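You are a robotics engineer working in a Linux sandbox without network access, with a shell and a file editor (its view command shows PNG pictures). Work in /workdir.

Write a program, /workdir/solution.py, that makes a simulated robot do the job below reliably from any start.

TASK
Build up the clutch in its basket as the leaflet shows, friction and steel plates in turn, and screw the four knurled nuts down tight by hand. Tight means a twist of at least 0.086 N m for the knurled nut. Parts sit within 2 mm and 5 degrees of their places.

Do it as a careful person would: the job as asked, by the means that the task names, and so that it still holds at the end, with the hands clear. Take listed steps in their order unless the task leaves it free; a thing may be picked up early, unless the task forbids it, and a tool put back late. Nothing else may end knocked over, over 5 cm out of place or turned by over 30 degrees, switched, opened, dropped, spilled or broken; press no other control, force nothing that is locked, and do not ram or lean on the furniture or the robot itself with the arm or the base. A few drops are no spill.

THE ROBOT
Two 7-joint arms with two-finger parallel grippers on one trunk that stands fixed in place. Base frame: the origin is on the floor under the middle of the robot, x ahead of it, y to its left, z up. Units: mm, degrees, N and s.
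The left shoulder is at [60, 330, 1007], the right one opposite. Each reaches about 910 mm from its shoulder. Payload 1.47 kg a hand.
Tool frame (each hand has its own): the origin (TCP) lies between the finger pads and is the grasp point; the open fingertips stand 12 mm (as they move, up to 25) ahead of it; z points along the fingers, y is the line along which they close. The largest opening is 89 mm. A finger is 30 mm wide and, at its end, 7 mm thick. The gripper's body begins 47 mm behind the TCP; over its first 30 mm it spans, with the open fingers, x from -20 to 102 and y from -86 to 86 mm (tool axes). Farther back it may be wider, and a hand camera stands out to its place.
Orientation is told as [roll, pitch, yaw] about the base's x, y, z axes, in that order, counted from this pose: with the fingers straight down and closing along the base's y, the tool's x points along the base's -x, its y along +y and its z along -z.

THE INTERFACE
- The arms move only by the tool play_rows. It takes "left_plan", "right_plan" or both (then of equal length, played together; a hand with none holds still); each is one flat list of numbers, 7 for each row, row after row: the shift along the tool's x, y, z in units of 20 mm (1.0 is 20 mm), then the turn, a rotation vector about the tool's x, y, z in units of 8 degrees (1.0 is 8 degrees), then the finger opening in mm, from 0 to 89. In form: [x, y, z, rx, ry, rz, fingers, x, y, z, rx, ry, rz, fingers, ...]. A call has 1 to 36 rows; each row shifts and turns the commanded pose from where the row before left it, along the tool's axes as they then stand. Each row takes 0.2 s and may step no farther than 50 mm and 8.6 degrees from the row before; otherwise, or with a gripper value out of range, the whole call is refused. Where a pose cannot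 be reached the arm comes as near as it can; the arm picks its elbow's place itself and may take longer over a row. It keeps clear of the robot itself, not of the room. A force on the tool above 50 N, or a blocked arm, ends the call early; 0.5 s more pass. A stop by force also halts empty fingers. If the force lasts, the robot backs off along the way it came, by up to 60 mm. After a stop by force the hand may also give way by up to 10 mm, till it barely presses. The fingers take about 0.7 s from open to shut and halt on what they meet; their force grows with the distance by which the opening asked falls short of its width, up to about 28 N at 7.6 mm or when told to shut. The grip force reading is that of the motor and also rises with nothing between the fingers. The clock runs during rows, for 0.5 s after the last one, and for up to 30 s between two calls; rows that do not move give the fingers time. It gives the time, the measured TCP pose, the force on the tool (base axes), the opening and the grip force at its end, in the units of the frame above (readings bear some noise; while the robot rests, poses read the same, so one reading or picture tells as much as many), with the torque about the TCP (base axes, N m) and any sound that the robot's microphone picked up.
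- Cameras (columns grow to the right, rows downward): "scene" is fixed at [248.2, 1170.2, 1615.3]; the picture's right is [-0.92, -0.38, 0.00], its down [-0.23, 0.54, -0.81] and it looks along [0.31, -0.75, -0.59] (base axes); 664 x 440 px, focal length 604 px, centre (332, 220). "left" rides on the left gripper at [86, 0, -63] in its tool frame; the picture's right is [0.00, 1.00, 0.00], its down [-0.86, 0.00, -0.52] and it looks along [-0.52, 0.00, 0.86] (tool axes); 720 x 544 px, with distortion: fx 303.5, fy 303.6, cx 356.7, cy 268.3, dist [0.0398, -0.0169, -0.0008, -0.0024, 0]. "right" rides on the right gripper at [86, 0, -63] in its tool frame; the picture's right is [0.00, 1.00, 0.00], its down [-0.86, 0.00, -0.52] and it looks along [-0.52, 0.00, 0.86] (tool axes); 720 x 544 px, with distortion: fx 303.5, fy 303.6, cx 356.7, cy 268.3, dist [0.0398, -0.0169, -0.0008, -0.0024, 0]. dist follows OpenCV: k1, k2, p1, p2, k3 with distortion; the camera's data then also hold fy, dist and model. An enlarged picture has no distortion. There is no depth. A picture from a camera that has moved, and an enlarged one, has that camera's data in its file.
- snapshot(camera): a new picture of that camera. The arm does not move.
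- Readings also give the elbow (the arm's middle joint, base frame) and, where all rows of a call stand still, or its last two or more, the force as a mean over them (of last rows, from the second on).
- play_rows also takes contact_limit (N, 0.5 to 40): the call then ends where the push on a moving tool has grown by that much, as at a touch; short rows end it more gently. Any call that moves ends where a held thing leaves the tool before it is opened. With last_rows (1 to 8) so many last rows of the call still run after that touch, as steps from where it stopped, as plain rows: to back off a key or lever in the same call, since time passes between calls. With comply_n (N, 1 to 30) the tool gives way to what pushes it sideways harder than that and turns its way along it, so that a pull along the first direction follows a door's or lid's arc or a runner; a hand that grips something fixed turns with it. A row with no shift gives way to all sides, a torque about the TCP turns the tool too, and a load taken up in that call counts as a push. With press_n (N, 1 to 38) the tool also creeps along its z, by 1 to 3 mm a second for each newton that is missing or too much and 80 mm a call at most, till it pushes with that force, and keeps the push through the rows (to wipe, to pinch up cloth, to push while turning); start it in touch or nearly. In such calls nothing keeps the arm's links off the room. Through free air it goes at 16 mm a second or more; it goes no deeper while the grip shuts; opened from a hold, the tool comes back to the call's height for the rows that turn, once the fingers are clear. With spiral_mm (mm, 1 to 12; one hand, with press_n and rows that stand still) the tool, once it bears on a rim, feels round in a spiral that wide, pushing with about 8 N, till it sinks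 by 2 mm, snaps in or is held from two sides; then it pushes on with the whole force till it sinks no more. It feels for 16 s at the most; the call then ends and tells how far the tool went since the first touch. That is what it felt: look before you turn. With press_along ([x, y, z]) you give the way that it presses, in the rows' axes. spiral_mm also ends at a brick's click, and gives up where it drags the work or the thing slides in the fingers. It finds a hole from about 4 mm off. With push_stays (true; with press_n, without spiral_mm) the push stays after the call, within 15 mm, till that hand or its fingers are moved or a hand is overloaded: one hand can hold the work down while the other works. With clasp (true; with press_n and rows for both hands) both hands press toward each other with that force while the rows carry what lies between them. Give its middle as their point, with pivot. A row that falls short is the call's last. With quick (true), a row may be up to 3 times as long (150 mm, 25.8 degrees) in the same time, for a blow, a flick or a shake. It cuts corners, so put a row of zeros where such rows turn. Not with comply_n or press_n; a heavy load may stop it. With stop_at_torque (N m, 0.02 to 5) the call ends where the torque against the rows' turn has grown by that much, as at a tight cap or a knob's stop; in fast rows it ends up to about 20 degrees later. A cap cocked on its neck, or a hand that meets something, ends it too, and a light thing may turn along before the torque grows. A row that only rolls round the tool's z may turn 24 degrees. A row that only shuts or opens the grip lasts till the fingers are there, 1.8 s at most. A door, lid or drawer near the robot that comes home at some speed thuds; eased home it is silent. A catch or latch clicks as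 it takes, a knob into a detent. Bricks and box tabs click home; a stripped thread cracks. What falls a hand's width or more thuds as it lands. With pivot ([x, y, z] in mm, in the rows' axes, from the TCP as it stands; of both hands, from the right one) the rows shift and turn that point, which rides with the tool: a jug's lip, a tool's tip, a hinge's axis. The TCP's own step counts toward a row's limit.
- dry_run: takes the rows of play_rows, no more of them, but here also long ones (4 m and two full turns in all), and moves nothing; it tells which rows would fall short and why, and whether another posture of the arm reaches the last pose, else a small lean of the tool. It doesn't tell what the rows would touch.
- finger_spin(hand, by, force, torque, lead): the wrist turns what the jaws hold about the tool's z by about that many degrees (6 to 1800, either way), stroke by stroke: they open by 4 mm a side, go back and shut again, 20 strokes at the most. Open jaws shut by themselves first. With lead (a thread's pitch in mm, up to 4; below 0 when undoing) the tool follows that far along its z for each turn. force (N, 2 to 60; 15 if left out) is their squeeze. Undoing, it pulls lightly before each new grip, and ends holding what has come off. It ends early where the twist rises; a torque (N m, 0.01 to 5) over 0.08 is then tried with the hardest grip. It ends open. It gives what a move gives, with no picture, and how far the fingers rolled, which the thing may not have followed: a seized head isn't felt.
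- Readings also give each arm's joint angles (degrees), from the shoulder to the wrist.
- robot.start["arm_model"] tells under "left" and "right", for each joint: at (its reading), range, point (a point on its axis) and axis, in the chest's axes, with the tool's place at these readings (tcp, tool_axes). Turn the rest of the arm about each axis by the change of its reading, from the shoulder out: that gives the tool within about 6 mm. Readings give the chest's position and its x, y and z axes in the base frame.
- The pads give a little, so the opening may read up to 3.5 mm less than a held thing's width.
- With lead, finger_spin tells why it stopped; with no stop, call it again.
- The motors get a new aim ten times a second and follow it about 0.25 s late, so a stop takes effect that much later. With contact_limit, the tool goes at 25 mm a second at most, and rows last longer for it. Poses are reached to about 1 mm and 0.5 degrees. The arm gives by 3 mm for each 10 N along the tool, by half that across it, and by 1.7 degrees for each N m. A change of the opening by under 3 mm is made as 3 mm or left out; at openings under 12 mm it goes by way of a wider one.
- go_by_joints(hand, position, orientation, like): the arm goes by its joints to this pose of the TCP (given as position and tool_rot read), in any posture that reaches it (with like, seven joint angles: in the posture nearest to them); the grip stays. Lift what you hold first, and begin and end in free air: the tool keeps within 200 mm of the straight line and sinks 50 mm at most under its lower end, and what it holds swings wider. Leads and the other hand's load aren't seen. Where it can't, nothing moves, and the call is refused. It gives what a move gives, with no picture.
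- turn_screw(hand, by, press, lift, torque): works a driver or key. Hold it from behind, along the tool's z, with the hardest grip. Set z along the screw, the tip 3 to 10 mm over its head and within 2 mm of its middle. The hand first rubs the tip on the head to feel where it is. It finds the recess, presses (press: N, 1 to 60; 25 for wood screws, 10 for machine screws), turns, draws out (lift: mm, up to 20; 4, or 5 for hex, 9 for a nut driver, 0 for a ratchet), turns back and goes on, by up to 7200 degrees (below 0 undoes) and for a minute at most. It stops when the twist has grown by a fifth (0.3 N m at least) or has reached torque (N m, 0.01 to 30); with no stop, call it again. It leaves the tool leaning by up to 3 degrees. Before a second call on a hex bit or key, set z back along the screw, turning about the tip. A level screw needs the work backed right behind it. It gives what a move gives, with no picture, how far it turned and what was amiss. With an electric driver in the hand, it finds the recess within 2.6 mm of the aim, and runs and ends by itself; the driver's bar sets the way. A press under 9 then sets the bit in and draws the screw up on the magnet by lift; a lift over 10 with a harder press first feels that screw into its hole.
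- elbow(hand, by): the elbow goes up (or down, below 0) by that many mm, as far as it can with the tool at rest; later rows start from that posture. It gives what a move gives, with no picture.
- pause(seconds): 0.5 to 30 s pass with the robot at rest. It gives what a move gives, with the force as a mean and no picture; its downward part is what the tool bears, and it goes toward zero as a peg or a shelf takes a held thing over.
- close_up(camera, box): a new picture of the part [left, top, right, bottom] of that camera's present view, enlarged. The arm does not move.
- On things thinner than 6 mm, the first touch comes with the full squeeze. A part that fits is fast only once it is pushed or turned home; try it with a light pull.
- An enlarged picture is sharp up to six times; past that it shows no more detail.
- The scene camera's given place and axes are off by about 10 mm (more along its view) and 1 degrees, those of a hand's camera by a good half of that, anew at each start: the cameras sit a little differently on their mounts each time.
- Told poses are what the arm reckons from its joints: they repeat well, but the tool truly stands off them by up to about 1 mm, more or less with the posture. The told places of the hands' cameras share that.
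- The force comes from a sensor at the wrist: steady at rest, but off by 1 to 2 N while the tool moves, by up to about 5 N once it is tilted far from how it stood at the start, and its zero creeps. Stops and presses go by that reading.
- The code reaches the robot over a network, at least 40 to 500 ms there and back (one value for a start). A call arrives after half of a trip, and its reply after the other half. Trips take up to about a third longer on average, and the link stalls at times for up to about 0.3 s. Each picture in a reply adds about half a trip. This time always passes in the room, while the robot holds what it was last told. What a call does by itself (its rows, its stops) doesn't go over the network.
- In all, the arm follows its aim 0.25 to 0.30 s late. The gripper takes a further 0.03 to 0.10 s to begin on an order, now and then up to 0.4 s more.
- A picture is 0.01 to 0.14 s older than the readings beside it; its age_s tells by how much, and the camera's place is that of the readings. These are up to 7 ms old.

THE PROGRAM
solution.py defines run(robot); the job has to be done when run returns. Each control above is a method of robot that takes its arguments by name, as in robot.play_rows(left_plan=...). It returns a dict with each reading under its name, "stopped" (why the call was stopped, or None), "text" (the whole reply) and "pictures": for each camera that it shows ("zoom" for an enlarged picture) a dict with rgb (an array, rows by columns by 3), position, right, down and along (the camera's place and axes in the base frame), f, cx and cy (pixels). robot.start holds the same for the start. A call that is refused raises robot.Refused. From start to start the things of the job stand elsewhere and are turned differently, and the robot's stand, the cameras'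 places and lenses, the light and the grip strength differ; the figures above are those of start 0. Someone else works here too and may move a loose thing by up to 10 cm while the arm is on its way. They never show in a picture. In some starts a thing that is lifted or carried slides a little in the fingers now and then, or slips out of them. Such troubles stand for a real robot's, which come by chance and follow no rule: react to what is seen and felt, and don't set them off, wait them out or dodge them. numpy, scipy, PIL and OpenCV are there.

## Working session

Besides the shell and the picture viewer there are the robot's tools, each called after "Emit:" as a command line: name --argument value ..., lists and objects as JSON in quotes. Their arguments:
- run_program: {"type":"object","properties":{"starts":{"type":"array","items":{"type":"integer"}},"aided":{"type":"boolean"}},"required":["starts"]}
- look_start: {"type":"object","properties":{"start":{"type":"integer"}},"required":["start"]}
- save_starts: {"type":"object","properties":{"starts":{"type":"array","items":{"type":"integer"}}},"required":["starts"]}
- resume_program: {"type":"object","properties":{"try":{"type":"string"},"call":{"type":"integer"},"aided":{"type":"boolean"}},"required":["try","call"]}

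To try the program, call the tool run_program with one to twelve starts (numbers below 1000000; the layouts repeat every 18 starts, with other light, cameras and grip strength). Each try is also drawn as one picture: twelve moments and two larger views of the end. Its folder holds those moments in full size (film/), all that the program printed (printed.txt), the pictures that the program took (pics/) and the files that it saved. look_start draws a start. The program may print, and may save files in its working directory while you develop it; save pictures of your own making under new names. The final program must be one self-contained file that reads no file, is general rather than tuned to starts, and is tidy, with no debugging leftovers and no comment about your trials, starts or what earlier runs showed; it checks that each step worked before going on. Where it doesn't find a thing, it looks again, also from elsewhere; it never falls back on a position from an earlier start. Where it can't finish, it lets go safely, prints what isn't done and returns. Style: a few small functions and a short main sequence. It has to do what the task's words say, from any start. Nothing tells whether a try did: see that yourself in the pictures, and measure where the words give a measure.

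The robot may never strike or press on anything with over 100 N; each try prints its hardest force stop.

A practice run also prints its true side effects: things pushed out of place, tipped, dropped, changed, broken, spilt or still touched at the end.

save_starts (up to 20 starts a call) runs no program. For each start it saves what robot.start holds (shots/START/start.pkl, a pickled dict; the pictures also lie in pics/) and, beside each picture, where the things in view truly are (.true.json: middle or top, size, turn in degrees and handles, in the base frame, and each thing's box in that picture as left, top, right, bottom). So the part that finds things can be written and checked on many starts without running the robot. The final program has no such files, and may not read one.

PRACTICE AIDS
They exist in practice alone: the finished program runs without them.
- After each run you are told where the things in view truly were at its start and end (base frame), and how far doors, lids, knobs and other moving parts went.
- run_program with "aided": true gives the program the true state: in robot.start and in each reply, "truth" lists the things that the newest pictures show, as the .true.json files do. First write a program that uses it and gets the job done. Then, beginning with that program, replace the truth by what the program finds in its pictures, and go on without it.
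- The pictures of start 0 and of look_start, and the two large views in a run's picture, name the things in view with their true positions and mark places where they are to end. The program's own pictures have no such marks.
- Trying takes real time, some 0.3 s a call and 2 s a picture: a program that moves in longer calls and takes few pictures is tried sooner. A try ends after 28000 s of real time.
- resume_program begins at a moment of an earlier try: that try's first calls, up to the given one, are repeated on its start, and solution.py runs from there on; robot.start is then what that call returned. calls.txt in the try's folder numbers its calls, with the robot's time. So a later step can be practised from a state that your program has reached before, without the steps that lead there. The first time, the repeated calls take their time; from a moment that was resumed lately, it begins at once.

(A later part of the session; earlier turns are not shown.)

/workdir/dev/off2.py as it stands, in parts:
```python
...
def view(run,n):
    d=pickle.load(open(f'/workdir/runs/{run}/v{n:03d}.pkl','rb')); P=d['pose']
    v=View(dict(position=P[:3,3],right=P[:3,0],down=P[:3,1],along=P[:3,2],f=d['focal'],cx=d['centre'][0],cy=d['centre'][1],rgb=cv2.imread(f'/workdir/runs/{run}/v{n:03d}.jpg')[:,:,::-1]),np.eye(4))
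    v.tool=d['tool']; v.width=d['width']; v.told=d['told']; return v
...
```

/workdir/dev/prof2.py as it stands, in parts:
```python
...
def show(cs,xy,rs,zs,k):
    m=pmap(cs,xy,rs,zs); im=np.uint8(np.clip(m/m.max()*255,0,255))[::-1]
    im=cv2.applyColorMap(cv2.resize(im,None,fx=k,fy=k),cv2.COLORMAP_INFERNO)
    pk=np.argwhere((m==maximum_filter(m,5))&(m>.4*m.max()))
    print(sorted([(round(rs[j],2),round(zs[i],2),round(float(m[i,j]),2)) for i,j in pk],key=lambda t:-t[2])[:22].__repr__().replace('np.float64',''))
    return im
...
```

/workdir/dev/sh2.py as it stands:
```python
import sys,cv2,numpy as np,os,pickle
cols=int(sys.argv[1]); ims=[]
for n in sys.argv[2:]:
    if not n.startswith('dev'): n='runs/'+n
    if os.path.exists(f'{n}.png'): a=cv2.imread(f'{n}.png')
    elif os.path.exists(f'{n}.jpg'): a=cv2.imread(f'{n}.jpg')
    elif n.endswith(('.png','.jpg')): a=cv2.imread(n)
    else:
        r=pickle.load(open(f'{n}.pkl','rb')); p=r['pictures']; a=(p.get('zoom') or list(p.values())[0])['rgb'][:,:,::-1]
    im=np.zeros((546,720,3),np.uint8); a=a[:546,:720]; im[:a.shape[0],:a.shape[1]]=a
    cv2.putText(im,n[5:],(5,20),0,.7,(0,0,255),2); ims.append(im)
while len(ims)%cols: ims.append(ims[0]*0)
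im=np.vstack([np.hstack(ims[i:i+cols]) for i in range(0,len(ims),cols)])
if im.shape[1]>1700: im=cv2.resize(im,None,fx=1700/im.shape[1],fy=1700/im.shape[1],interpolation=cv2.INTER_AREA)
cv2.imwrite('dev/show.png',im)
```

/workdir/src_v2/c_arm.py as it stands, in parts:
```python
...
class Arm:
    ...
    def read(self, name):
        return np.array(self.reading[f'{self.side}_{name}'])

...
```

```bash
cd /workdir; sed -n '/== plate 4/,/== plate 5/p' runs/029_start12/log.txt | cut -c1-230; python3 dev/sh2.py 3 029_start21/v019 029_start14/v060 029_start14/d063 029_start12/v052 029_start12/v055 029_start12/v042
```

```text
[ 126  216.2] == plate 4 (steel plate) real 361
[ 129  222.3]   spot v37 steel plate [array([ 603.54, -208.37,  749.43,  -16.23,    0.  ]), array([ 603.54, -208.37,  749.43,  -16.23,    0.  ])] off [ 0.04 -1.19  0.05] [1.0, 1.0]
[ 130  225.3]    r settle [1.0] -> None [ 602.6 -207.8  829.6  -15.     4. ] err [0.1  0.09 0.05] F [-0.2  0.5  0.2] w 44.4 0.1
[ 131  228.9]    r lower [58.0] -> 0.2 [ 602.3 -208.   771.7  -15.     4. ] err [-0.24 -0.09  0.18] F [0.1 0.3 0.3] w 44.4 0.0
[ 133  231.7]    r jaws [63.0] -> 64.0 [ 602.4 -207.8  768.   -15.     4. ] err [ 0.09  0.25 -0.5 ] F [-0.1  0.2 -0.3] w 64.0 0.1
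[ 138  237.0]   in_hand v38 steel plate [617.96 -68.37 853.65  -4.08   0.31] moved(tool) [-0.15 -0.25 -2.54  0.13  0.06] [0.69, 0.69, 0.39, 0.69, 0.69, 0.69] w 64.0 truth [617.0, -69.0, 854.0] yaw -64.0 tilt 0
[ 139  239.9]    r settle [0.8] -> None [617.5 -69.  783.6  -2.9   4. ] err [-0.2   0.03 -0.32] F [ 0.   0.4 -0.3] w 64.0 0.0
[ 141  239.9]   in_hand v39 steel plate [618.38 -69.04 767.69  -3.91   0.24] moved(tool) [-0.03 -0.   -0.14  0.18  0.16] [0.67, 0.67, 0.67, 0.67, 0.67, 0.67] w 64.0 truth [617.0, -69.0, 768.0] yaw -64.0 tilt 0
[ 142  243.2]    r lower [20.0, 3.0] -> 1.5 [618.4 -69.1 765.4  -2.9   4.1] err [ 0.69 -0.06  1.53] F [0.4 0.3 1.9] w 63.6 0.0
[ 143  245.6]    r jaws [49.0] -> 49.2 [617.9  -68.3  765.6   -3.     4.22] err [0.19 0.74 1.73] F [-1.2  0.   3.1] w 49.2 0.0
[ 147  254.2]   spot v40 steel plate [] off  [0.08]
[ 149  261.5]    TEXT heard: thud
[ 150  261.5]   spot v41 steel plate [array([763.37, -86.18, 749.91,  -2.17,   0.  ]), array([763.37, -86.18, 749.91,  -2.17,   0.  ])] off [-0.8  -0.   -0.11] [1.0, 1.0]
[ 151  264.3]    r settle [1.0] -> None [761.2 -86.3 830.5  -3.    7.5] err [ 0.06 -0.07  0.15] F [0.1 0.3 0.5] w 43.7 0.1
[ 152  267.9]    r lower [59.1] -> 0.2 [761.1 -86.4 771.5  -3.    7.5] err [-0.04 -0.21  0.26] F [-0.1  0.5  0.4] w 43.7 0.1
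[ 154  271.0]    r jaws [63.0] -> 63.3 [761.3 -86.3 768.3  -3.    7. ] err [ 0.05 -0.21  0.17] F [-0.2  0.4 -0.1] w 63.3 0.1
[ 159  276.7]   in_hand v42 steel plate [618.01 -69.71 853.62  -2.4    0.31] moved(tool) [-0.46  0.23 -1.78  0.19 -0.12] [0.68, 0.68, 0.68, 0.68, 0.68, 0.68] w 63.3 truth [617.0, -70.0, 854.0] yaw -62.0 tilt 0
[ 160  279.7]    r settle [0.8] -> None [617.5 -69.4 785.4  -3.    7.1] err [-0.04 -0.14  0.15] F [-0.1  0.4 -0.3] w 63.3 0.1
[ 162  279.7]   in_hand v43 steel plate [618.92 -69.5  768.96  -2.47   0.37] moved(tool) [ 0.04  0.   -0.24  0.06 -0.18] [0.68, 0.68, 0.68, 0.68, 0.68, 0.68] w 63.3 truth [618.0, -70.0, 769.0] yaw -62.0 tilt 0
[ 163  282.7]    r lower [20.0, 3.0] -> 0.8 [617.5 -69.2 766.1  -3.    7.1] err [-0.08  0.08  0.89] F [-0.1  0.5  1.3] w 63.3 0.0
[ 164  284.9]    r jaws [49.0] -> 49.2 [617.5 -69.1 765.9  -3.    6.8] err [-0.08  0.18  0.69] F [ 0.  -0.5  1.6] w 49.2 0.1
[ 168  293.8]   spot v44 steel plate [array([617.95, -70.69, 748.21,  -2.32,   0.  ]), array([617.95, -70.69, 748.22,  -2.32,   0.  ])] off [-0.9  -1.58 -0.13] [1.0, 1.0]
[ 169  296.4]    l settle [1.0] -> None [614.8 -70.5 830.9  -3.2  10.3] err [-0.1   0.02  0.06] F [-0.2 -0.4  1. ] w 44.0 0.0
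[ 170  300.3]    l lower [62.3] -> -0.3 [615.2 -69.8 768.2  -3.2  10.3] err [ 0.29  0.72 -0.36] F [-0.6 -0.2  1.2] w 44.0 0.0
[ 172  303.1]    l jaws [63.0] -> 62.5 [615.7 -70.4 765.2  -2.9  10. ] err [ 0.66  0.13 -0.34] F [-0.5 -0.4  0.6] w 62.5 0.1
[ 177  309.4]   in_hand v45 steel plate [783.87 160.7  852.52   1.35   0.59] moved(tool) [-0.91 -0.15 -1.39  0.77  0.86] [0.69, 0.69, 0.5, 0.69, 0.7, 0.69] w 62.5 truth [784.0, 161.0, 854.0] yaw -59.0 tilt 1
[ 178  312.2]    l settle [0.8] -> None [784.   160.3  833.7   -1.3    9.73] err [-0.1   0.18  0.16] F [-0.2 -0.5  0.7] w 62.5 0.1
[ 180  312.2]   in_hand v46 steel plate [785.15 160.49 818.05   0.29   0.26] moved(tool) [ 0.12  0.   -0.11  0.09 -0.  ] [0.7, 0.7, 0.7, 0.7, 0.7, 0.7] w 62.5 truth [785.0, 161.0, 819.0] yaw -60.0 tilt 0
[ 181  315.0]    l lower [10.4] -> -0.0 [783.9  160.3  823.1   -1.3    9.73] err [-0.24  0.15 -0.09] F [-0.4 -0.5  0.6] w 62.5 0.1
[ 182  316.6]    l jaws [49.0] -> 49.2 [784.   160.3  823.4   -1.3    9.72] err [-0.14  0.15  0.21] F [-0.3 -0.6  1.5] w 49.2 0.0
[ 185  320.3]   spot v47 steel plate [array([784.74, 160.32, 787.58,   0.25,   0.  ]), array([784.74, 160.31, 787.58,   0.25,   0.  ])] off [-0.49  0.29 -0.33] [0.99, 0.99]
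[ 186  320.3]   TRUTH [('steel plat', [785.0, 160.0, 789.0], 0)]
[ 186  320.3] == plate 5 (friction plate) real 497
```

View /workdir/dev/show.png

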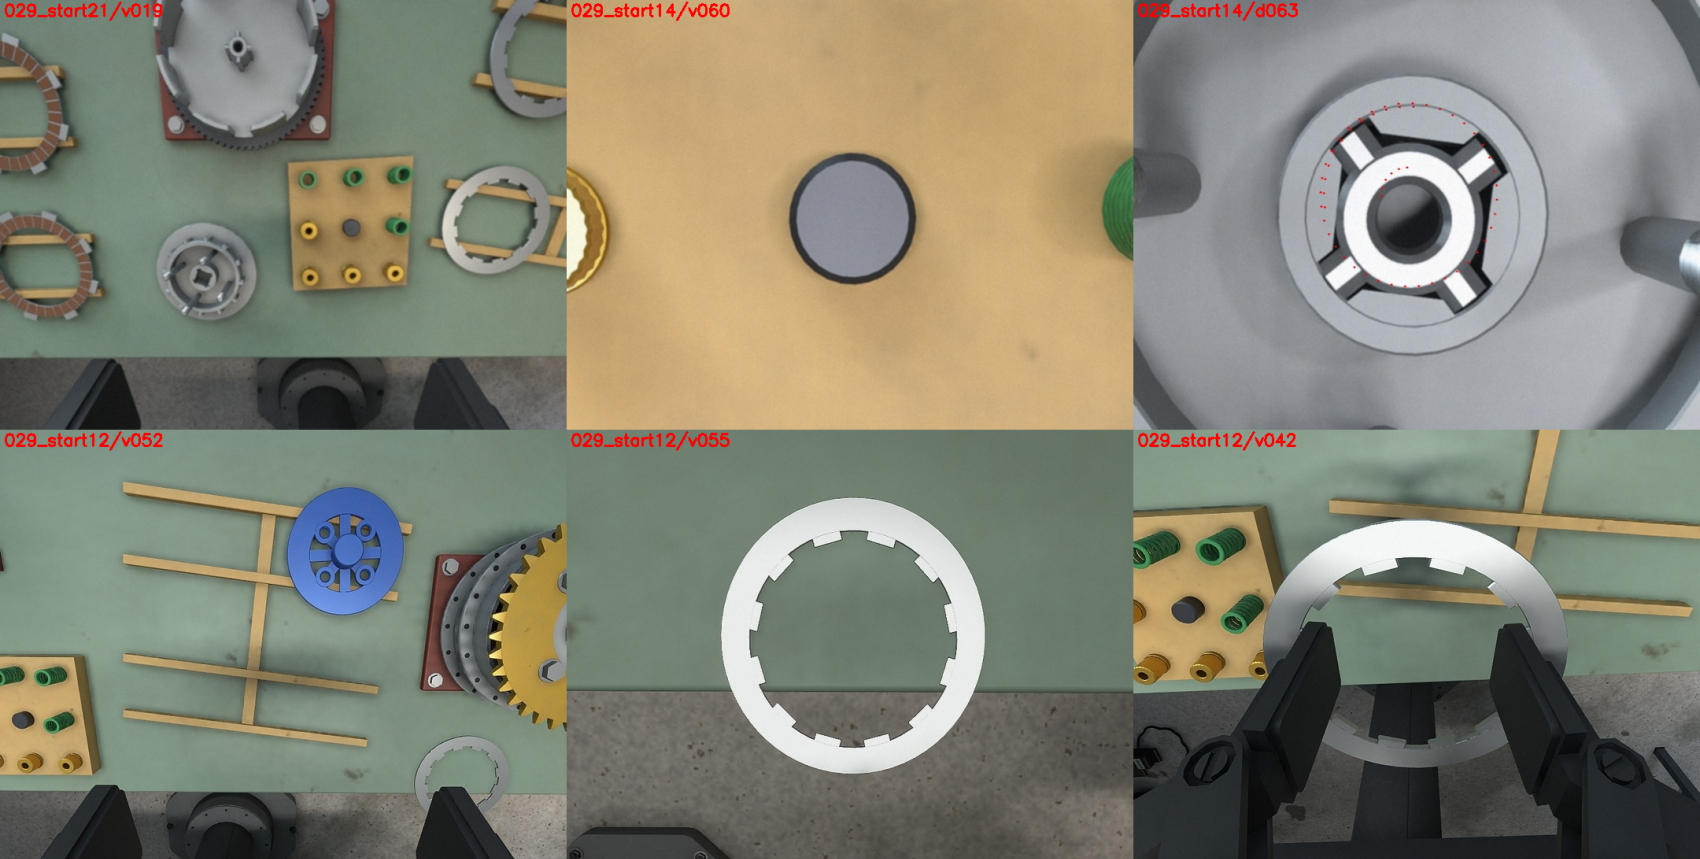

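```bash
cd /workdir; cat dev/fing.py; cat > dev/o7.py <<'EOF'
exec(open('/workdir/dev/off2.py').read())
v=view('028_start5',1); print(v.width)
T=inv(v.tool)@v.pose
def ray(u,w,x):
    d=T[:3,:3]@np.r_[(np.array([u,w])-v.centre)/v.focal,1]; t=(x-T[0,3])/d[0]; return T[:3,3]+t*d
for n,p in dict(tip_out=(173,180),tip_mid=(224,180),pad_tip=(245,192),back_out=(93,307),back_in=(137,304),rtip_out=(527,177),rtip_mid=(479,177),rback_out=(603,298),rback_in=(553,296),side_low=(128,400)).items(): print(n,ray(*p,15),ray(*p,12),ray(*p,10))
v=view('029_start12',39); im=cv2.resize(v.rgb[150:450,60:660,::-1],None,fx=2.5,fy=2.5,interpolation=cv2.INTER_CUBIC); cv2.imwrite('/workdir/dev/show.png',(255*(im/255.)**.55).astype(np.uint8))
EOF
python3 dev/o7.py
```

```text
from ef import *
from lib1 import rpy
d=np.array([2.71,-7.89,0.21,-0.39,0.35,0.51])
def tip(w): return 24.4-54.7+np.sqrt(54.7**2-((w-18)/2)**2)
def fingers(w):
    t=tip(w); E=[]
    for s in (1,-1):
        E+=[line((15,s*(w/2+6.3),t-38),(15,s*(w/2+6.3),t-3)),line((12,s*(w/2),t),(-12,s*w/2,t)),line((-15,s*(w/2),t-38),(-15,s*(w/2),t-3)),line((14,s*(w/2+1),t-1),(14,s*(w/2+6.3),t-1)),line((7,s*(w/2+12.3),t-40),(7,s*(w/2+12.3),t-12))]
    return np.vstack(E)
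ims=[]
for n,w in (('g0',49.9),('g1',72.8)):
    c=pickle.load(open(f'runs/007_start0/{n}.pkl','rb'))['pictures']['left']
    A=np.column_stack([c['right'],c['down'],c['along']]); s=np.sin(np.radians(31.2)); co=np.cos(np.radians(31.2))
    R=A@np.array([[0,-co,-s],[1,0,0],[0,-s,co]]).T; p=c['position']-R@[86.1,0,-63]
    ims.append(draw(fix(c,d),place(fingers(w),p,R),2.5)[550:,300:1500])
sheet(ims,1)
22.0
tip_out [ 15.   -17.3   23.92] [ 12.   -18.23  27.43] [ 10.   -18.85  29.77]
tip_mid [ 15.   -12.11  23.9 ] [ 12.   -12.82  27.41] [ 10.   -13.3   29.75]
pad_tip [15.   -9.76 22.07] [ 12.   -10.37  25.5 ] [ 10.   -10.78  27.79]
back_out [ 15.   -21.4    6.94] [ 12.   -22.5    9.74] [ 10.   -23.24  11.61]
back_in [ 15.   -17.6    7.28] [ 12.   -18.54  10.09] [ 10.   -19.17  11.97]
rtip_out [15.   18.78 24.28] [12.   19.38 27.8 ] [10.   19.77 30.16]
rtip_mid [15.   13.88 24.29] [12.   14.27 27.82] [10.   14.52 30.17]
rback_out [15.   23.7   7.87] [12.   24.5  10.71] [10.   25.03 12.6 ]
rback_in [15.   19.29  8.12] [12.   19.9  10.97] [10.   20.31 12.87]
side_low [ 15.   -16.26  -2.86] [ 12.   -17.14  -0.48] [ 10.   -17.74   1.11]
```

View /workdir/dev/show.png

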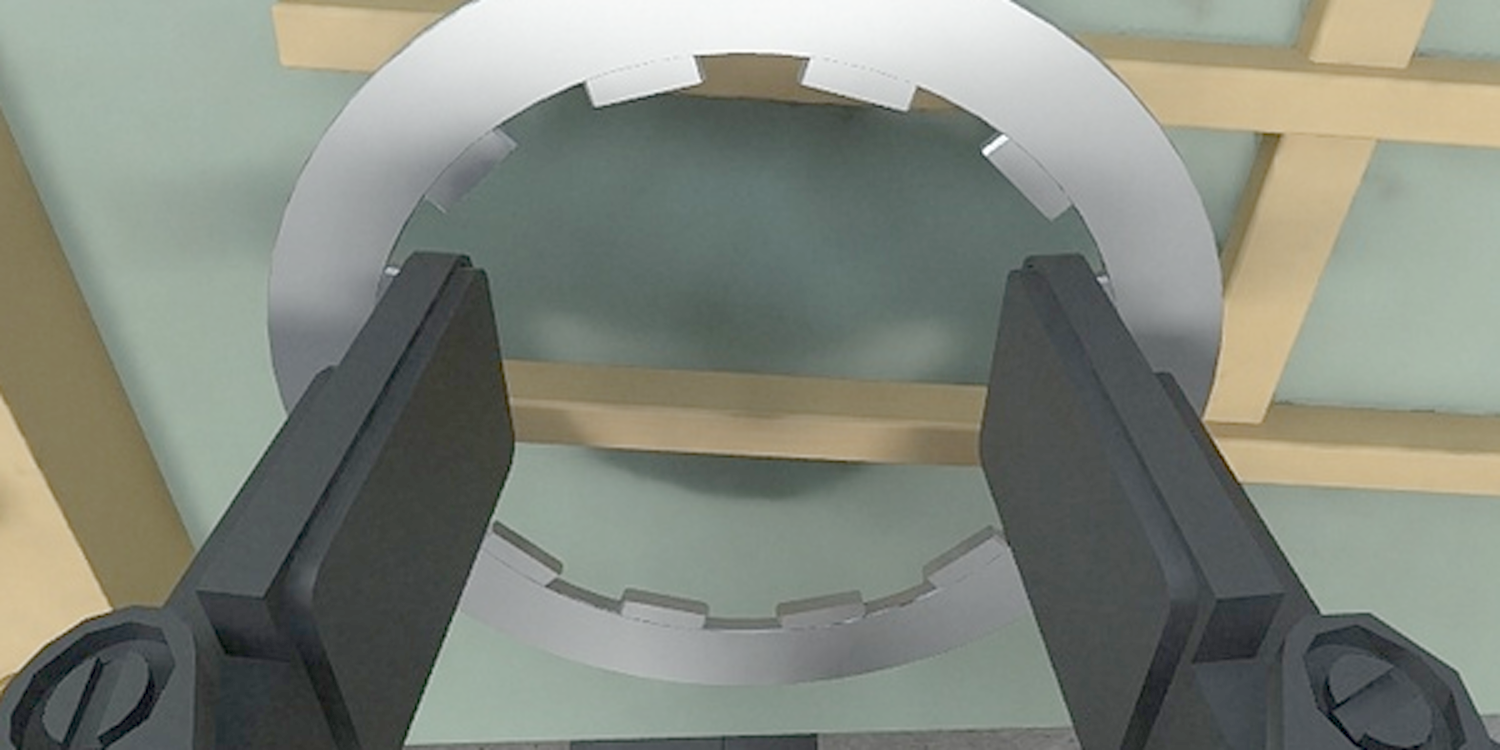

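```bash
cd /workdir; for s in 13 22 26 27; do echo "=== $s"; grep -B6 -A2 "TROUBLE the" runs/029_start$s/log.txt | cut -c1-260 | sed 's/, array(\[[^]]*\])//'; done
```

```text
=== 13
[  46   87.7]   spot v20 basket [array([786.87, 162.02, 777.08,   0.96,   0.  ])] off [ 1.25 -2.08  0.04] [0.87, 0.4]
[  48   90.7]   spot v21 hub [array([616.16, 225.45, 739.42,  21.1 ,   0.  ])] off [-2.91  2.27  0.38] [0.86, 0.28]
[  49   93.6]    l settle [1.0] -> None [615.2 226.  828.  -23.8  12.1] err [ 0.16 -0.01 -0.09] F [-0.1  0.   0.4] w 74.3 0.1
[  50   96.1]    l lower [33.0] -> 0.2 [615.6 226.6 795.3 -23.8  12.1] err [0.54 0.56 0.24] F [-0.1  0.2 -0.1] w 74.3 0.0
[  52   98.8]    l jaws [0.0] -> 55.9 [615.  226.4 792.5 -23.8  12.1] err [0.18 0.36 0.25] F [0.4 0.  0.5] w 55.9 27.2
[  54  101.8]    STOP stopped in row 4 (left hand): the held thing left the tool; the commanded pose is now the measured one
[  54  101.8] !! TROUBLE the left arm was stopped on its way
[  55  103.5]    l jaws [62.0] -> 62.1 [614.9 227.1 904.  -23.8  12.1] err [ 0.02  1.09 -0.93] F [0.3 0.2 0.4] w 62.1 0.1
[  58  107.0]   spot v22 hub [] off  [0.15, 0.14]
--
[ 378  565.9]   spot v84 stud [array([803.57, 180.4 , 833.83,  -0.  ,   0.  ])] off [-0.02 -0.06  0.  ] [0.78, 0.78, 0.24]
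[ 380  569.0]   spot v85 spring [] off  [0.0]
[ 382  571.0]   spot v86 spring [array([637.78,  89.78, 758.08,   0.  ,   0.  ])] off [-1.02  0.68 -0.  ] [0.7, 0.21]
[ 383  573.4]    l settle [1.0] -> None [631.3  90.9 834.2 -11.5  15.8] err [ 0.06 -0.07  0.25] F [0.6 0.  0.6] w 23.7 0.0
[ 384  576.0]    l lower [34.1] -> -0.1 [631.5  91.4 799.8 -11.6  15.8] err [ 0.23  0.43 -0.06] F [0.4 0.  0.3] w 23.7 0.1
[ 386  578.6]    l jaws [0.0] -> 0.0 [631.6  91.4 796.3 -11.4  16.1] err [ 0.4   0.31 -0.21] F [ 0.6 -0.4  0.3] w 0.0 22.8
[ 386  578.6] !! TROUBLE the fingers did not close on the spring
[ 387  580.1]    l jaws [20.5] -> 20.0 [631.5  91.4 796.3 -11.4  16.1] err [ 0.3   0.31 -0.21] F [ 0.1 -0.4  0.4] w 20.0 0.0
[ 390  584.2]   spot v87 spring [] off  [0.5, 0.12]
=== 22
[ 374  625.9] == spring 3 real 863
[ 376  628.4]   spot v83 stud [array([802.42, 177.57, 833.81,  -0.  ,   0.  ])] off [-0.41 -0.15  0.  ] [0.86, 0.85, 0.21]
[ 378  631.5]   spot v84 spring [array([641.81,  77.75, 757.92,   0.  ,   0.  ])] off [-1.14 -0.8  -0.  ] [0.66, 0.26]
[ 379  634.2]    l settle [1.0] -> None [635.   79.2 833.4 -11.6  16. ] err [-0.07  0.04 -0.03] F [-1.2 -0.4  0.1] w 23.5 0.1
[ 380  636.9]    l lower [34.1] -> -0.4 [635.2  78.9 798.9 -11.6  16. ] err [ 0.13 -0.26 -0.4 ] F [-0.6 -0.4  0. ] w 23.5 0.0
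[ 382  639.6]    l jaws [0.0] -> 0.0 [635.3  79.2 796.1 -11.6  16. ] err [ 0.1   0.06 -0.22] F [-0.5 -0.3 -0.1] w 0.0 22.4
[ 382  639.6] !! TROUBLE the fingers did not close on the spring
[ 383  641.2]    l jaws [20.5] -> 20.0 [635.3  79.2 796.2 -11.6  16.1] err [ 0.1   0.06 -0.12] F [-0.7  0.  -0.1] w 20.0 0.1
[ 386  645.5]   spot v85 spring [] off  [0.51, 0.17]
=== 26
[ 470  741.5] == nut 2 real 1334
[ 472  744.2]   spot v95 stud [array([768.02, 178.14, 833.5 ,  -0.  ,   0.  ])] off [0.58 0.77 0.  ] [0.67, 0.25]
[ 474  746.9]   spot v96 nut [array([576.71,  76.8 , 757.83,   0.  ,   0.  ])] off [-0.26 -0.18 -0.  ] [0.53, 0.45]
[ 475  749.7]    l settle [1.0] -> None [574.7  75.1 831.7  38.6   6. ] err [-0.01 -0.03  0.04] F [ 0.5 -0.1  0.4] w 24.8 0.0
[ 476  752.4]    l lower [40.0] -> 0.1 [574.4  75.8 791.8  38.6   6. ] err [-0.27  0.68  0.06] F [0.3 0.  0.3] w 24.8 0.1
[ 478  754.9]    l jaws [0.0] -> 0.0 [575.    75.5  789.    39.1    6.21] err [0.23 0.3  0.36] F [0.7 0.2 0.1] w 0.0 23.1
[ 478  754.9] !! TROUBLE the fingers did not close on the nut
[ 479  756.4]    l jaws [22.0] -> 21.8 [575.    75.5  789.    39.1    6.21] err [0.23 0.3  0.36] F [0.5 0.3 0.2] w 21.8 0.0
[ 482  760.5]   spot v97 nut [] off  [0.0]
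=== 27
[ 564  979.2]   spot v100 nut [array([571.88,  48.5 , 757.87,  -0.  ,   0.  ])] off [2.2  1.79 0.  ] [0.69, 0.46]
[ 565  981.9]    l settle [1.0] -> None [566.3  44.7 833.5  30.7  15.9] err [ 0.07 -0.13  0.07] F [-0.3 -0.2 -0.5] w 24.9 0.1
[ 566  984.8]    l lower [42.5] -> -0.1 [566.6  45.3 790.8  30.7  15.9] err [ 0.36  0.51 -0.09] F [-0.1 -0.1 -0.3] w 24.9 0.0
[ 568  987.3]    l jaws [0.0] -> 15.7 [566.4  45.  787.6  31.2  15.9] err [ 0.27 -0.07 -0.18] F [-0.4 -0.1 -0.4] w 15.7 27.9
[ 571  991.5]    STOP stopped in row 6 (left hand): the held thing left the tool; the commanded pose is now the measured one
[ 571  991.5]    TEXT heard: thud
[ 571  991.5] !! TROUBLE the left arm was stopped on its way
[ 572  993.0]    l jaws [22.0] -> 22.1 [702.8 120.2 881.4  31.1  16.1] err [-0.04 -0.51 -0.28] F [-0.2  0.1 -0.5] w 22.1 0.0
[ 575  996.9]   spot v101 nut [] off  [0.0]
```

```bash
cd /workdir; sed -n '/== nut 3/,$p' runs/029_start22/log.txt | grep -E "nut|==" | cut -c1-200 | head -40;  grep -E "spot v.* nut" runs/029_start22/log.txt | head -8 | cut -c1-200
```

```text
[ 710 1454.3] == nut 3 real 2760
[ 714 1460.5]   spot v158 nut [] off  [0.51, 0.47]
[ 717 1466.1]   spot v159 nut []
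[ 720 1475.5]   spot v160 nut []
[ 722 1483.8]   spot v161 nut [[554, 76, 758], [597, 117, 758]]
[ 724 1491.5]   spot v162 nut [] off  [0.62, 0.52]
[ 726 1493.8]   spot v163 nut [] off  [0.51, 0.48]
[ 729 1499.4]   spot v164 nut []
[ 732 1509.3]   spot v165 nut []
[ 734 1517.4]   spot v166 nut [[555, 76, 758], [598, 117, 758]]
[ 736 1525.4]   spot v167 nut [] off  [0.75, 0.48]
[ 738 1527.7]   spot v168 nut [] off  [0.58, 0.52]
[ 741 1534.1]   spot v169 nut []
[ 744 1543.5]   spot v170 nut []
[ 746 1551.9]   spot v171 nut [[554, 76, 758], [597, 117, 758]]
[ 746 1551.9] !! TROUBLE no nut was found
[ 748 1559.6]   spot v172 nut [] off  [0.5, 0.45]
[ 750 1562.0]   spot v173 nut [] off  [0.59, 0.45]
[ 753 1567.5]   spot v174 nut []
[ 756 1577.2]   spot v175 nut []
[ 758 1585.3]   spot v176 nut [[555, 76, 758], [598, 117, 758]]
[ 760 1593.0]   spot v177 nut [] off  [0.62, 0.53]
[ 762 1595.3]   spot v178 nut [] off  [0.53, 0.51]
[ 765 1600.8]   spot v179 nut []
[ 768 1610.6]   spot v180 nut []
[ 770 1619.1]   spot v181 nut [[554, 76, 758], [597, 117, 758]]
[ 772 1627.2]   spot v182 nut [] off  [0.61, 0.51]
[ 774 1629.5]   spot v183 nut [] off  [0.5, 0.48]
[ 777 1635.0]   spot v184 nut []
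[ 780 1644.6]   spot v185 nut []
[ 782 1653.1]   spot v186 nut [[554, 76, 758], [597, 117, 758]]
[ 782 1653.1] !! TROUBLE no nut was found
[ 784 1660.8]   spot v187 nut [] off  [0.63, 0.45]
[ 786 1663.2]   spot v188 nut [array([596.9 , 115.81, 757.92,   0.  ,   0.  ]), array([597.18, 116.63, 757.92,   0.  ,   0.  ])] off [-0.48 -1.64 -0.  ] [0.58, 0.51]
[ 795 1677.8]   in_hand v189 nut [802.68 177.2  850.85   0.1    0.39] moved(tool) [-0.16  0.32  0.43  0.38  0.  ] [0.7, 0.35, 0.69] w 16.1 truth [802.0, 142.0, 834.0] yaw 173.0 tilt 0
[ 798 1680.3]   in_hand v190 nut [802.7  177.35 837.56   0.14   0.22] moved(tool) [ 0.09  0.   -0.28  0.25  0.  ] [0.63, 0.28, 0.32] w 16.1 truth [802.0, 142.0, 834.0] yaw 173.0 tilt 0
[ 867 1883.3] == nut 4 real 4037
[ 872 1891.8]   spot v192 nut []
[ 875 1901.9]   spot v193 nut []
[ 877 1911.3]   spot v194 nut [[554, 76, 758]]
[  39   64.3]   spot v17 nut [[556, 36, 758]]
[  42   75.0]   spot v18 nut []
[  44   84.6]   spot v19 nut [[556, 37, 758], [555, 76, 758], [598, 118, 758], [554, 116, 758]]
[ 421  696.2]   spot v96 nut [[555, 36, 758]]
[ 424  705.7]   spot v97 nut []
[ 426  714.6]   spot v98 nut [[597, 117, 758], [553, 116, 758], [555, 36, 758], [554, 76, 758]]
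[ 452  757.0]   spot v104 nut [] off  [0.63, 0.52]
[ 454  759.2]   spot v105 nut [] off  [0.63, 0.48]
```

```bash
cd /workdir; wc -l src/*.py; cat src/a_geo.py src/b_see.py
```

```text
  137 src/a_geo.py
  162 src/b_see.py
  130 src/c_arm.py
  530 src/d_job.py
  959 total
"""Build up a motorcycle clutch in its basket and screw its four knurled nuts down.

The parts are found by fitting models of their edges to the hand cameras' pictures.
Poses are 4x4 matrices in the base frame, in mm and degrees.  A part's origin is the
middle of its underside.
"""
from dataclasses import dataclass

import cv2
import numpy as np
from numpy.linalg import inv, norm
from scipy.ndimage import maximum_filter
from scipy.optimize import least_squares
from scipy.spatial.transform import Rotation


class Trouble(Exception):
    """A step did not work."""


# ---------------------------------------------------------------- poses

def shift(x=0., y=0., z=0., rx=0., ry=0., rz=0.):
    """The pose with this place and rotation vector."""
    pose = np.eye(4)
    pose[:3, :3] = Rotation.from_rotvec([rx, ry, rz], degrees=True).as_matrix()
    pose[:3, 3] = x, y, z
    return pose


def between(a, b):
    """The six numbers of the shift that leads from pose a to pose b."""
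    step = inv(a) @ b
    return np.r_[step[:3, 3], Rotation.from_matrix(step[:3, :3]).as_rotvec(degrees=True)]


def raised(pose, height):
    return shift(z=height) @ pose


def yaw_of(pose):
    return np.degrees(np.arctan2(pose[1, 0], pose[0, 0]))


def tilt_of(pose):
    return np.degrees(np.arccos(np.clip(pose[2, 2], -1, 1)))


def apart(a, b):
    """The level distance between two poses."""
    return norm(a[:2, 3] - b[:2, 3])


def wrap(angle, period=360.):
    return (angle + period / 2) % period - period / 2


def hand_pose(point, heading, lean, ahead=0.):
    """Fingers down and leaning toward the heading, with the point that far ahead of the TCP."""
    return shift(*point, rz=heading) @ shift(ry=-lean) @ shift(rx=180) @ shift(z=-ahead)


# ---------------------------------------------------------------- the parts' edges
# An edge model has one row for each sample: a point and the edge's direction there.

def arc(radius, z, count, start=0, end=360, x=0):
    a = np.radians(start + (np.arange(count) + .5) * (end - start) / count)
    return np.c_[x + radius * np.cos(a), radius * np.sin(a), z + 0 * a, -np.sin(a), np.cos(a), 0 * a]


def line(p, q, count):
    way = np.subtract(q, p)
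    return np.c_[p + np.outer((np.arange(count) + .5) / count, way), np.tile(way / norm(way), (count, 1))]


def tooth(root, tip, half, z, count):
    return np.vstack([line((tip, -.85 * half, z), (tip, .85 * half, z), count + 1)]
                     + [line((root, y, z), (tip, y, z), count) for y in (half, -half)])


def placed(edges, pose):
    return np.c_[edges[:, :3] @ pose[:3, :3].T + pose[:3, 3], edges[:, 3:] @ pose[:3, :3].T]


def around(count, *edges, start=0):
    return np.vstack([placed(np.vstack(edges), shift(rz=start + 360 * i / count)) for i in range(count)])


@dataclass(eq=False)
class Part:
    name: str
    edges: np.ndarray
    period: float       # the turn after which it looks the same; 0 if it is round
    colour: tuple       # ranges of hue and saturation
    face: tuple         # radius and height of a ring on it that has this colour
    rest: float         # how high above the bench it is laid out
    width: float = 0    # the fingers' opening when they meet it

    @property
    def radius(self):
        return norm(self.edges[:, :2], axis=1).max()

    @property
    def middle(self):
        return np.r_[0, 0, self.edges[:, 2].mean(), 1]


GREY, DARK = (0, 360, 0, .3), (0, 360, 0, .42)
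BROWN, BRASS, GREEN, BLUE = (3, 34, .17, .8), (28, 70, .15, 1), (65, 170, .13, 1), (195, 250, .3, 1)
RAILS, BOARD = 9, 18                  # the tops of the plates' racks and of the small parts' board
SPLINES, RIM, KNOB, STUD_TOP = 21.4, 30, 43.5, 58    # heights in the clutch, from the basket's floor

BASKET = Part('basket', np.vstack([
    around(8, arc(54.1, RIM, 8, 11, 34), arc(56.9, RIM, 8, 11, 34), arc(52.6, 28, 8, 11, 34),
           *[line((52.8, y, z), (55.8, y, z), 4) for y, z in ((9, RIM), (-9, RIM), (7.5, 28), (-7.5, 28))]),
    arc(3.15, 20.2, 20), around(4, arc(7, 20.2, 5, 20, 70), tooth(7.2, 9.5, .9, 20.2, 3))]), 90, GREY, (25, 0), 37)
HUB = Part('hub', np.vstack([
    arc(51, 3.3, 100), arc(32.05, 21.4, 80), arc(12.9, 21, 40),
    around(12, arc(35.6, 21.4, 4, 7, 23), tooth(36, 39.55, 1.25, 21.4, 2)),
    around(4, arc(1.9, STUD_TOP, 12, x=25.1), start=45)]), 90, GREY, (34, 21.4), 0, 56)
FRICTION = Part('friction plate', around(
    8, arc(40.6, 3, 12, 0, 45), arc(51.55, 3, 8, 9, 36), tooth(52, 57.55, 6.35, 3, 4)), 45, BROWN, (46, 3), RAILS, 63)
STEEL = Part('steel plate', around(
    12, arc(50.9, 2, 10, 0, 30), arc(40, 2, 3, -6, 6),
    placed(tooth(39.3, 36.9, 5.25, 2, 3), shift(rz=15))), 30, GREY, (46, 2), RAILS, 55)
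STEEL_RIM = Part('steel plate', arc(50.9, 2, 120), 0, GREY, (46, 2), RAILS)   # the hub hides its teeth
PRESSURE = Part('pressure plate', np.vstack([
    arc(50.6, 4.4, 100), arc(11.5, 22, 40), around(4, arc(31.1, 4.4, 6, 11, 30), arc(31.1, 4.4, 6, 60, 79)),
    around(4, arc(4.7, 5, 16, x=25.1), arc(8.5, 5, 20, x=25.1), start=45)]), 90, BLUE, (42, 4.4), RAILS, 25)
# A round part is fitted with its x toward the camera, on which side its lower edges show.
LIFTER = Part('lifter', np.vstack([
    arc(8, 23.6, 40), arc(8, 16, 12, -55, 55), arc(2.7, 0, 6, -55, 55)]), 0, DARK, (4, 25), BOARD - 15.7, 16)
SPRING = Part('spring', np.vstack([
    arc(7.22, 24, 40), arc(5, 24, 28), arc(7.22, 0, 14, -55, 55)]), 0, GREEN, (6.1, 24), BOARD, 14.5)
NUT = Part('nut', np.vstack([
    arc(7.85, 13.6, 40), arc(3.2, 14, 24), arc(8.45, .2, 14, -55, 55)]), 0, BRASS, (5.5, 14), BOARD, 16)
STUD = Part('stud', np.vstack([arc(1.9, 0, 16), arc(3, -1.1, 24)]), 0, (0, 360, 0, 1), (1, 0), 0)


# ---------------------------------------------------------------- seeing

# How far a fit may depart from its guess: x, y, z and the turns about them.
RESTING = (5, 5, .02, .01, .01, 5)
LEVEL = (5, 5, 5, .01, .01, 5)
FREE = (5, 5, 5, 5, 5, 5)


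class View:
    """An enlarged picture and the pose of the camera that took it."""

    def __init__(self, picture, mount):
        u, _, vt = np.linalg.svd(np.column_stack([picture[axis] for axis in ('right', 'down', 'along')]))
        self.told = shift(*picture['position'])
        self.told[:3, :3] = u @ vt
        self.pose = self.told @ mount
        self.focal, self.centre = picture['f'], np.array([picture['cx'], picture['cy']])
        self.rgb = picture['rgb']
        self.image = cv2.GaussianBlur(16 * np.sqrt(self.rgb.astype(np.float32)), (0, 0), .8)

    def pixels(self, points):
        q = (points - self.pose[:3, 3]) @ self.pose[:3, :3]
        return self.centre + self.focal * q[..., :2] / np.maximum(q[..., 2:], 1)

    def sample(self, pixels):
        at = pixels.astype(np.float32)
        return cv2.remap(self.image, at[..., 0], at[..., 1], cv2.INTER_LINEAR, borderMode=cv2.BORDER_REPLICATE)

    def shows(self, pixels):
        return ((pixels > 3) & (pixels < np.array(self.image.shape[1::-1]) - 4)).all(-1)

    def from_above(self, pose, half, step):
        """The square round a pose in its own plane, as if seen from straight above."""
        span = np.arange(-half, half + 1) * step
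        pixels = self.pixels(pose[:3, 3] + span[:, None, None] * pose[:3, 1] + span[:, None] * pose[:3, 0])
        return self.sample(pixels), self.shows(pixels)

    def nearest_edges(self, edges, reach):
        """For each sample: the pixel of the edge within reach, the edge's normal and its weight."""
        at = self.pixels(edges[:, :3])
        along = self.pixels(edges[:, :3] + .1 * edges[:, 3:]) - at
        along /= norm(along, axis=1, keepdims=True) + 1e-9
        normal = along @ [[0, 1], [-1, 0]]
        offsets = np.arange(-reach - 2, reach + 2.1, .5)
        across = at[:, None] + offsets[:, None] * normal[:, None]
        profile = np.mean([self.sample(across + k * along[:, None]) for k in (-2, 0, 2)], axis=0)
        slope = norm(profile[:, 2:] - profile[:, :-2], axis=-1)
        before, here, after, offsets = slope[:, :-2], slope[:, 1:-1], slope[:, 2:], offsets[2:-2]
        merit = (here >= after) * (here > before) * here / (here + 10) * np.exp(-(offsets / reach) ** 2)
        best = np.arange(len(at)), merit.argmax(1)
        bend = np.minimum(before[best] - 2 * here[best] + after[best], -1e-6)
        offset = offsets[best[1]] + np.clip((before[best] - after[best]) / bend / 4, -.25, .25)
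        weight = self.shows(at) * (merit[best] > 0) * np.clip((here[best] - 2) / 8, 0, 1)
        return at + offset[:, None] * normal, normal, weight

    def has_colour(self, part, pose):
        ring = self.pixels(placed(arc(*part.face, 60), pose)[None, :, :3])
        rgb = np.median((self.sample(ring)[0] / 16) ** 2, axis=0)
        hue, saturation, _ = cv2.cvtColor(rgb[None, None] / 255, cv2.COLOR_RGB2HSV)[0, 0]
        glare = part is NUT and rgb[1] > 240
        return glare or part.colour[0] <= hue <= part.colour[1] and part.colour[2] <= saturation <= part.colour[3]

    def clutter(self, pose, half):
        """From above, at 1 mm a pixel: 0 where the bench is bare, 1 where something less green lies on it."""
        image, _ = self.from_above(pose, half, 1.)
        redness = np.log((image[..., 0] + 8) / (image[..., 1] + 8))
        return np.clip((redness - np.median(redness)) / .05 - .7, 0, 1)

    def facing(self, pose):
        """The turn about its z after which the pose's x points toward the camera."""
        x, y = (inv(pose) @ self.pose)[:2, 3]
        return shift(rz=np.degrees(np.arctan2(y, x)))


def solve(model, spread, reaches):
    """The numbers x for which the (view, edges) pairs of model(x) match, and the share that does."""
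    x, stiffness = np.zeros(len(spread)), np.diag(1 / np.square(spread))

    def misses(x):
        return np.concatenate([((view.pixels(edges[:, :3]) - pixel) * normal).sum(1)
                               for (view, edges), (pixel, normal, _) in zip(model(x), seen)])

    for reach in reaches:
        seen = [view.nearest_edges(edges, reach) for view, edges in model(x)]
        weight, miss, step = np.concatenate([s[2] for s in seen]), misses(x), np.zeros(len(x))
        slope = np.column_stack([(misses(x + 1e-3 * e) - miss) / 1e-3 for e in np.eye(len(x))])
        for _ in range(6):
            weighted = slope.T * weight / (1 + ((miss + slope @ step) / (reach / 4)) ** 2)
            step = -np.linalg.solve(weighted @ slope + stiffness, weighted @ miss + stiffness @ x)
        x = x + step
    return x, np.mean((abs(misses(x)) < 1.2) * weight)


def fit(view, part, guess, spread):
    """The pose near the guess at which the part's edges match the view, and how well they do."""
    turn = np.eye(4)
    if not part.period:
        turn, spread = view.facing(guess), (*spread[:5], .01)
    x, score = solve(lambda x: [(view, placed(part.edges, guess @ turn @ shift(*x)))], spread, (10, 7, 5, 4, 3, 2, 2))
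    return guess @ turn @ shift(*x) @ inv(turn), score


def edge_field(image, shown):
    """Each pixel's edge direction, as cosine and sine of twice its angle, weak where it is faint."""
    image = cv2.GaussianBlur(image, (0, 0), .7)
    dx, dy = cv2.Sobel(image, -1, 1, 0), cv2.Sobel(image, -1, 0, 1)
    field = np.dstack([(dy * dy - dx * dx).sum(2), -2 * (dx * dy).sum(2)])
    field *= (shown / ((dx * dx + dy * dy).sum(2) + 1200))[..., None]
    return cv2.GaussianBlur(field, (0, 0), .8)


def likely_poses(view, part, guess, reach):
    """The best few places and turns within reach of the guess, in its plane, for the part's edges."""
    step = max(part.radius / 50, min(.3, reach / 40))
    size, span = int(part.radius / step) + 2, int(reach / step) + 1
    levels = 4 * np.round(part.edges[:, 2] / 4)
    turns = np.arange(0, part.period or 1, 3)
    match = 0
    for level in np.unique(levels) if part.period else [levels.max()]:
        edges = part.edges[levels == level]
        field = edge_field(*view.from_above(guess @ shift(z=edges[:, 2].mean()), size + span, step))
        stencils = np.zeros((len(turns), 2 * size + 1, 2 * size + 1, 2), np.float32)
        for stencil, turn in zip(stencils, turns):
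            x, y, _, dx, dy, _ = placed(edges, shift(rz=turn)).T
            cells = tuple(np.round(np.array([y, x]) / step).astype(int) + size)
            np.add.at(stencil, cells, np.c_[dx * dx - dy * dy, 2 * dx * dy] / len(part.edges))
        match = match + np.array([cv2.matchTemplate(field, stencil, cv2.TM_CCORR) for stencil in stencils])
    best = match.max(0)
    rows, columns = np.nonzero((best == maximum_filter(best, size)) & (best > .15))
    return [guess @ shift((c - span) * step, (r - span) * step, rz=wrap(turns[match[:, r, c].argmax()], part.period or 1))
            for _, r, c in sorted(zip(-best[rows, columns], rows, columns))[:16]]


def spot(view, part, guess, reach, spread=LEVEL, least=.4):
    """All poses within reach of the guess at which the view shows the part, the best match first."""
    fits = [fit(view, part, pose, spread) for pose in [guess] + likely_poses(view, part, guess, reach)]
    fits.sort(key=lambda result: -result[1])
    return [pose for pose, score in fits if score > least and view.has_colour(part, pose)]


def find_mount(views, poses, part):
    """The camera's true pose relative to its told one, from several views of one part."""
    in_camera = [inv(view.pose) @ pose for view, pose in zip(views, poses)]
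    leeway = np.array([6, 6, 6, .7, .7, .7])

    def scatter(x):
        places = np.array([(view.told @ shift(*x) @ seen)[:3, 3] for view, seen in zip(views, in_camera)])
        return np.r_[(places - places.mean(0)).ravel() / .3, x / leeway]

    mount = shift(*least_squares(scatter, np.zeros(6), loss='soft_l1').x)
    pose = views[-1].told @ mount @ in_camera[-1]
    pose = shift(*pose[:3, 3], rz=yaw_of(pose))

    def model(x):
        for view in views:
            view.pose = view.told @ mount @ shift(*x[:6])
        return [(view, placed(part.edges, pose @ shift(*x[6:]))) for view in views]

    x, score = solve(model, (*leeway, *LEVEL), (8, 6, 4, 3, 2, 2))
    return mount @ shift(*x[:6]), pose @ shift(*x[6:]), score
```

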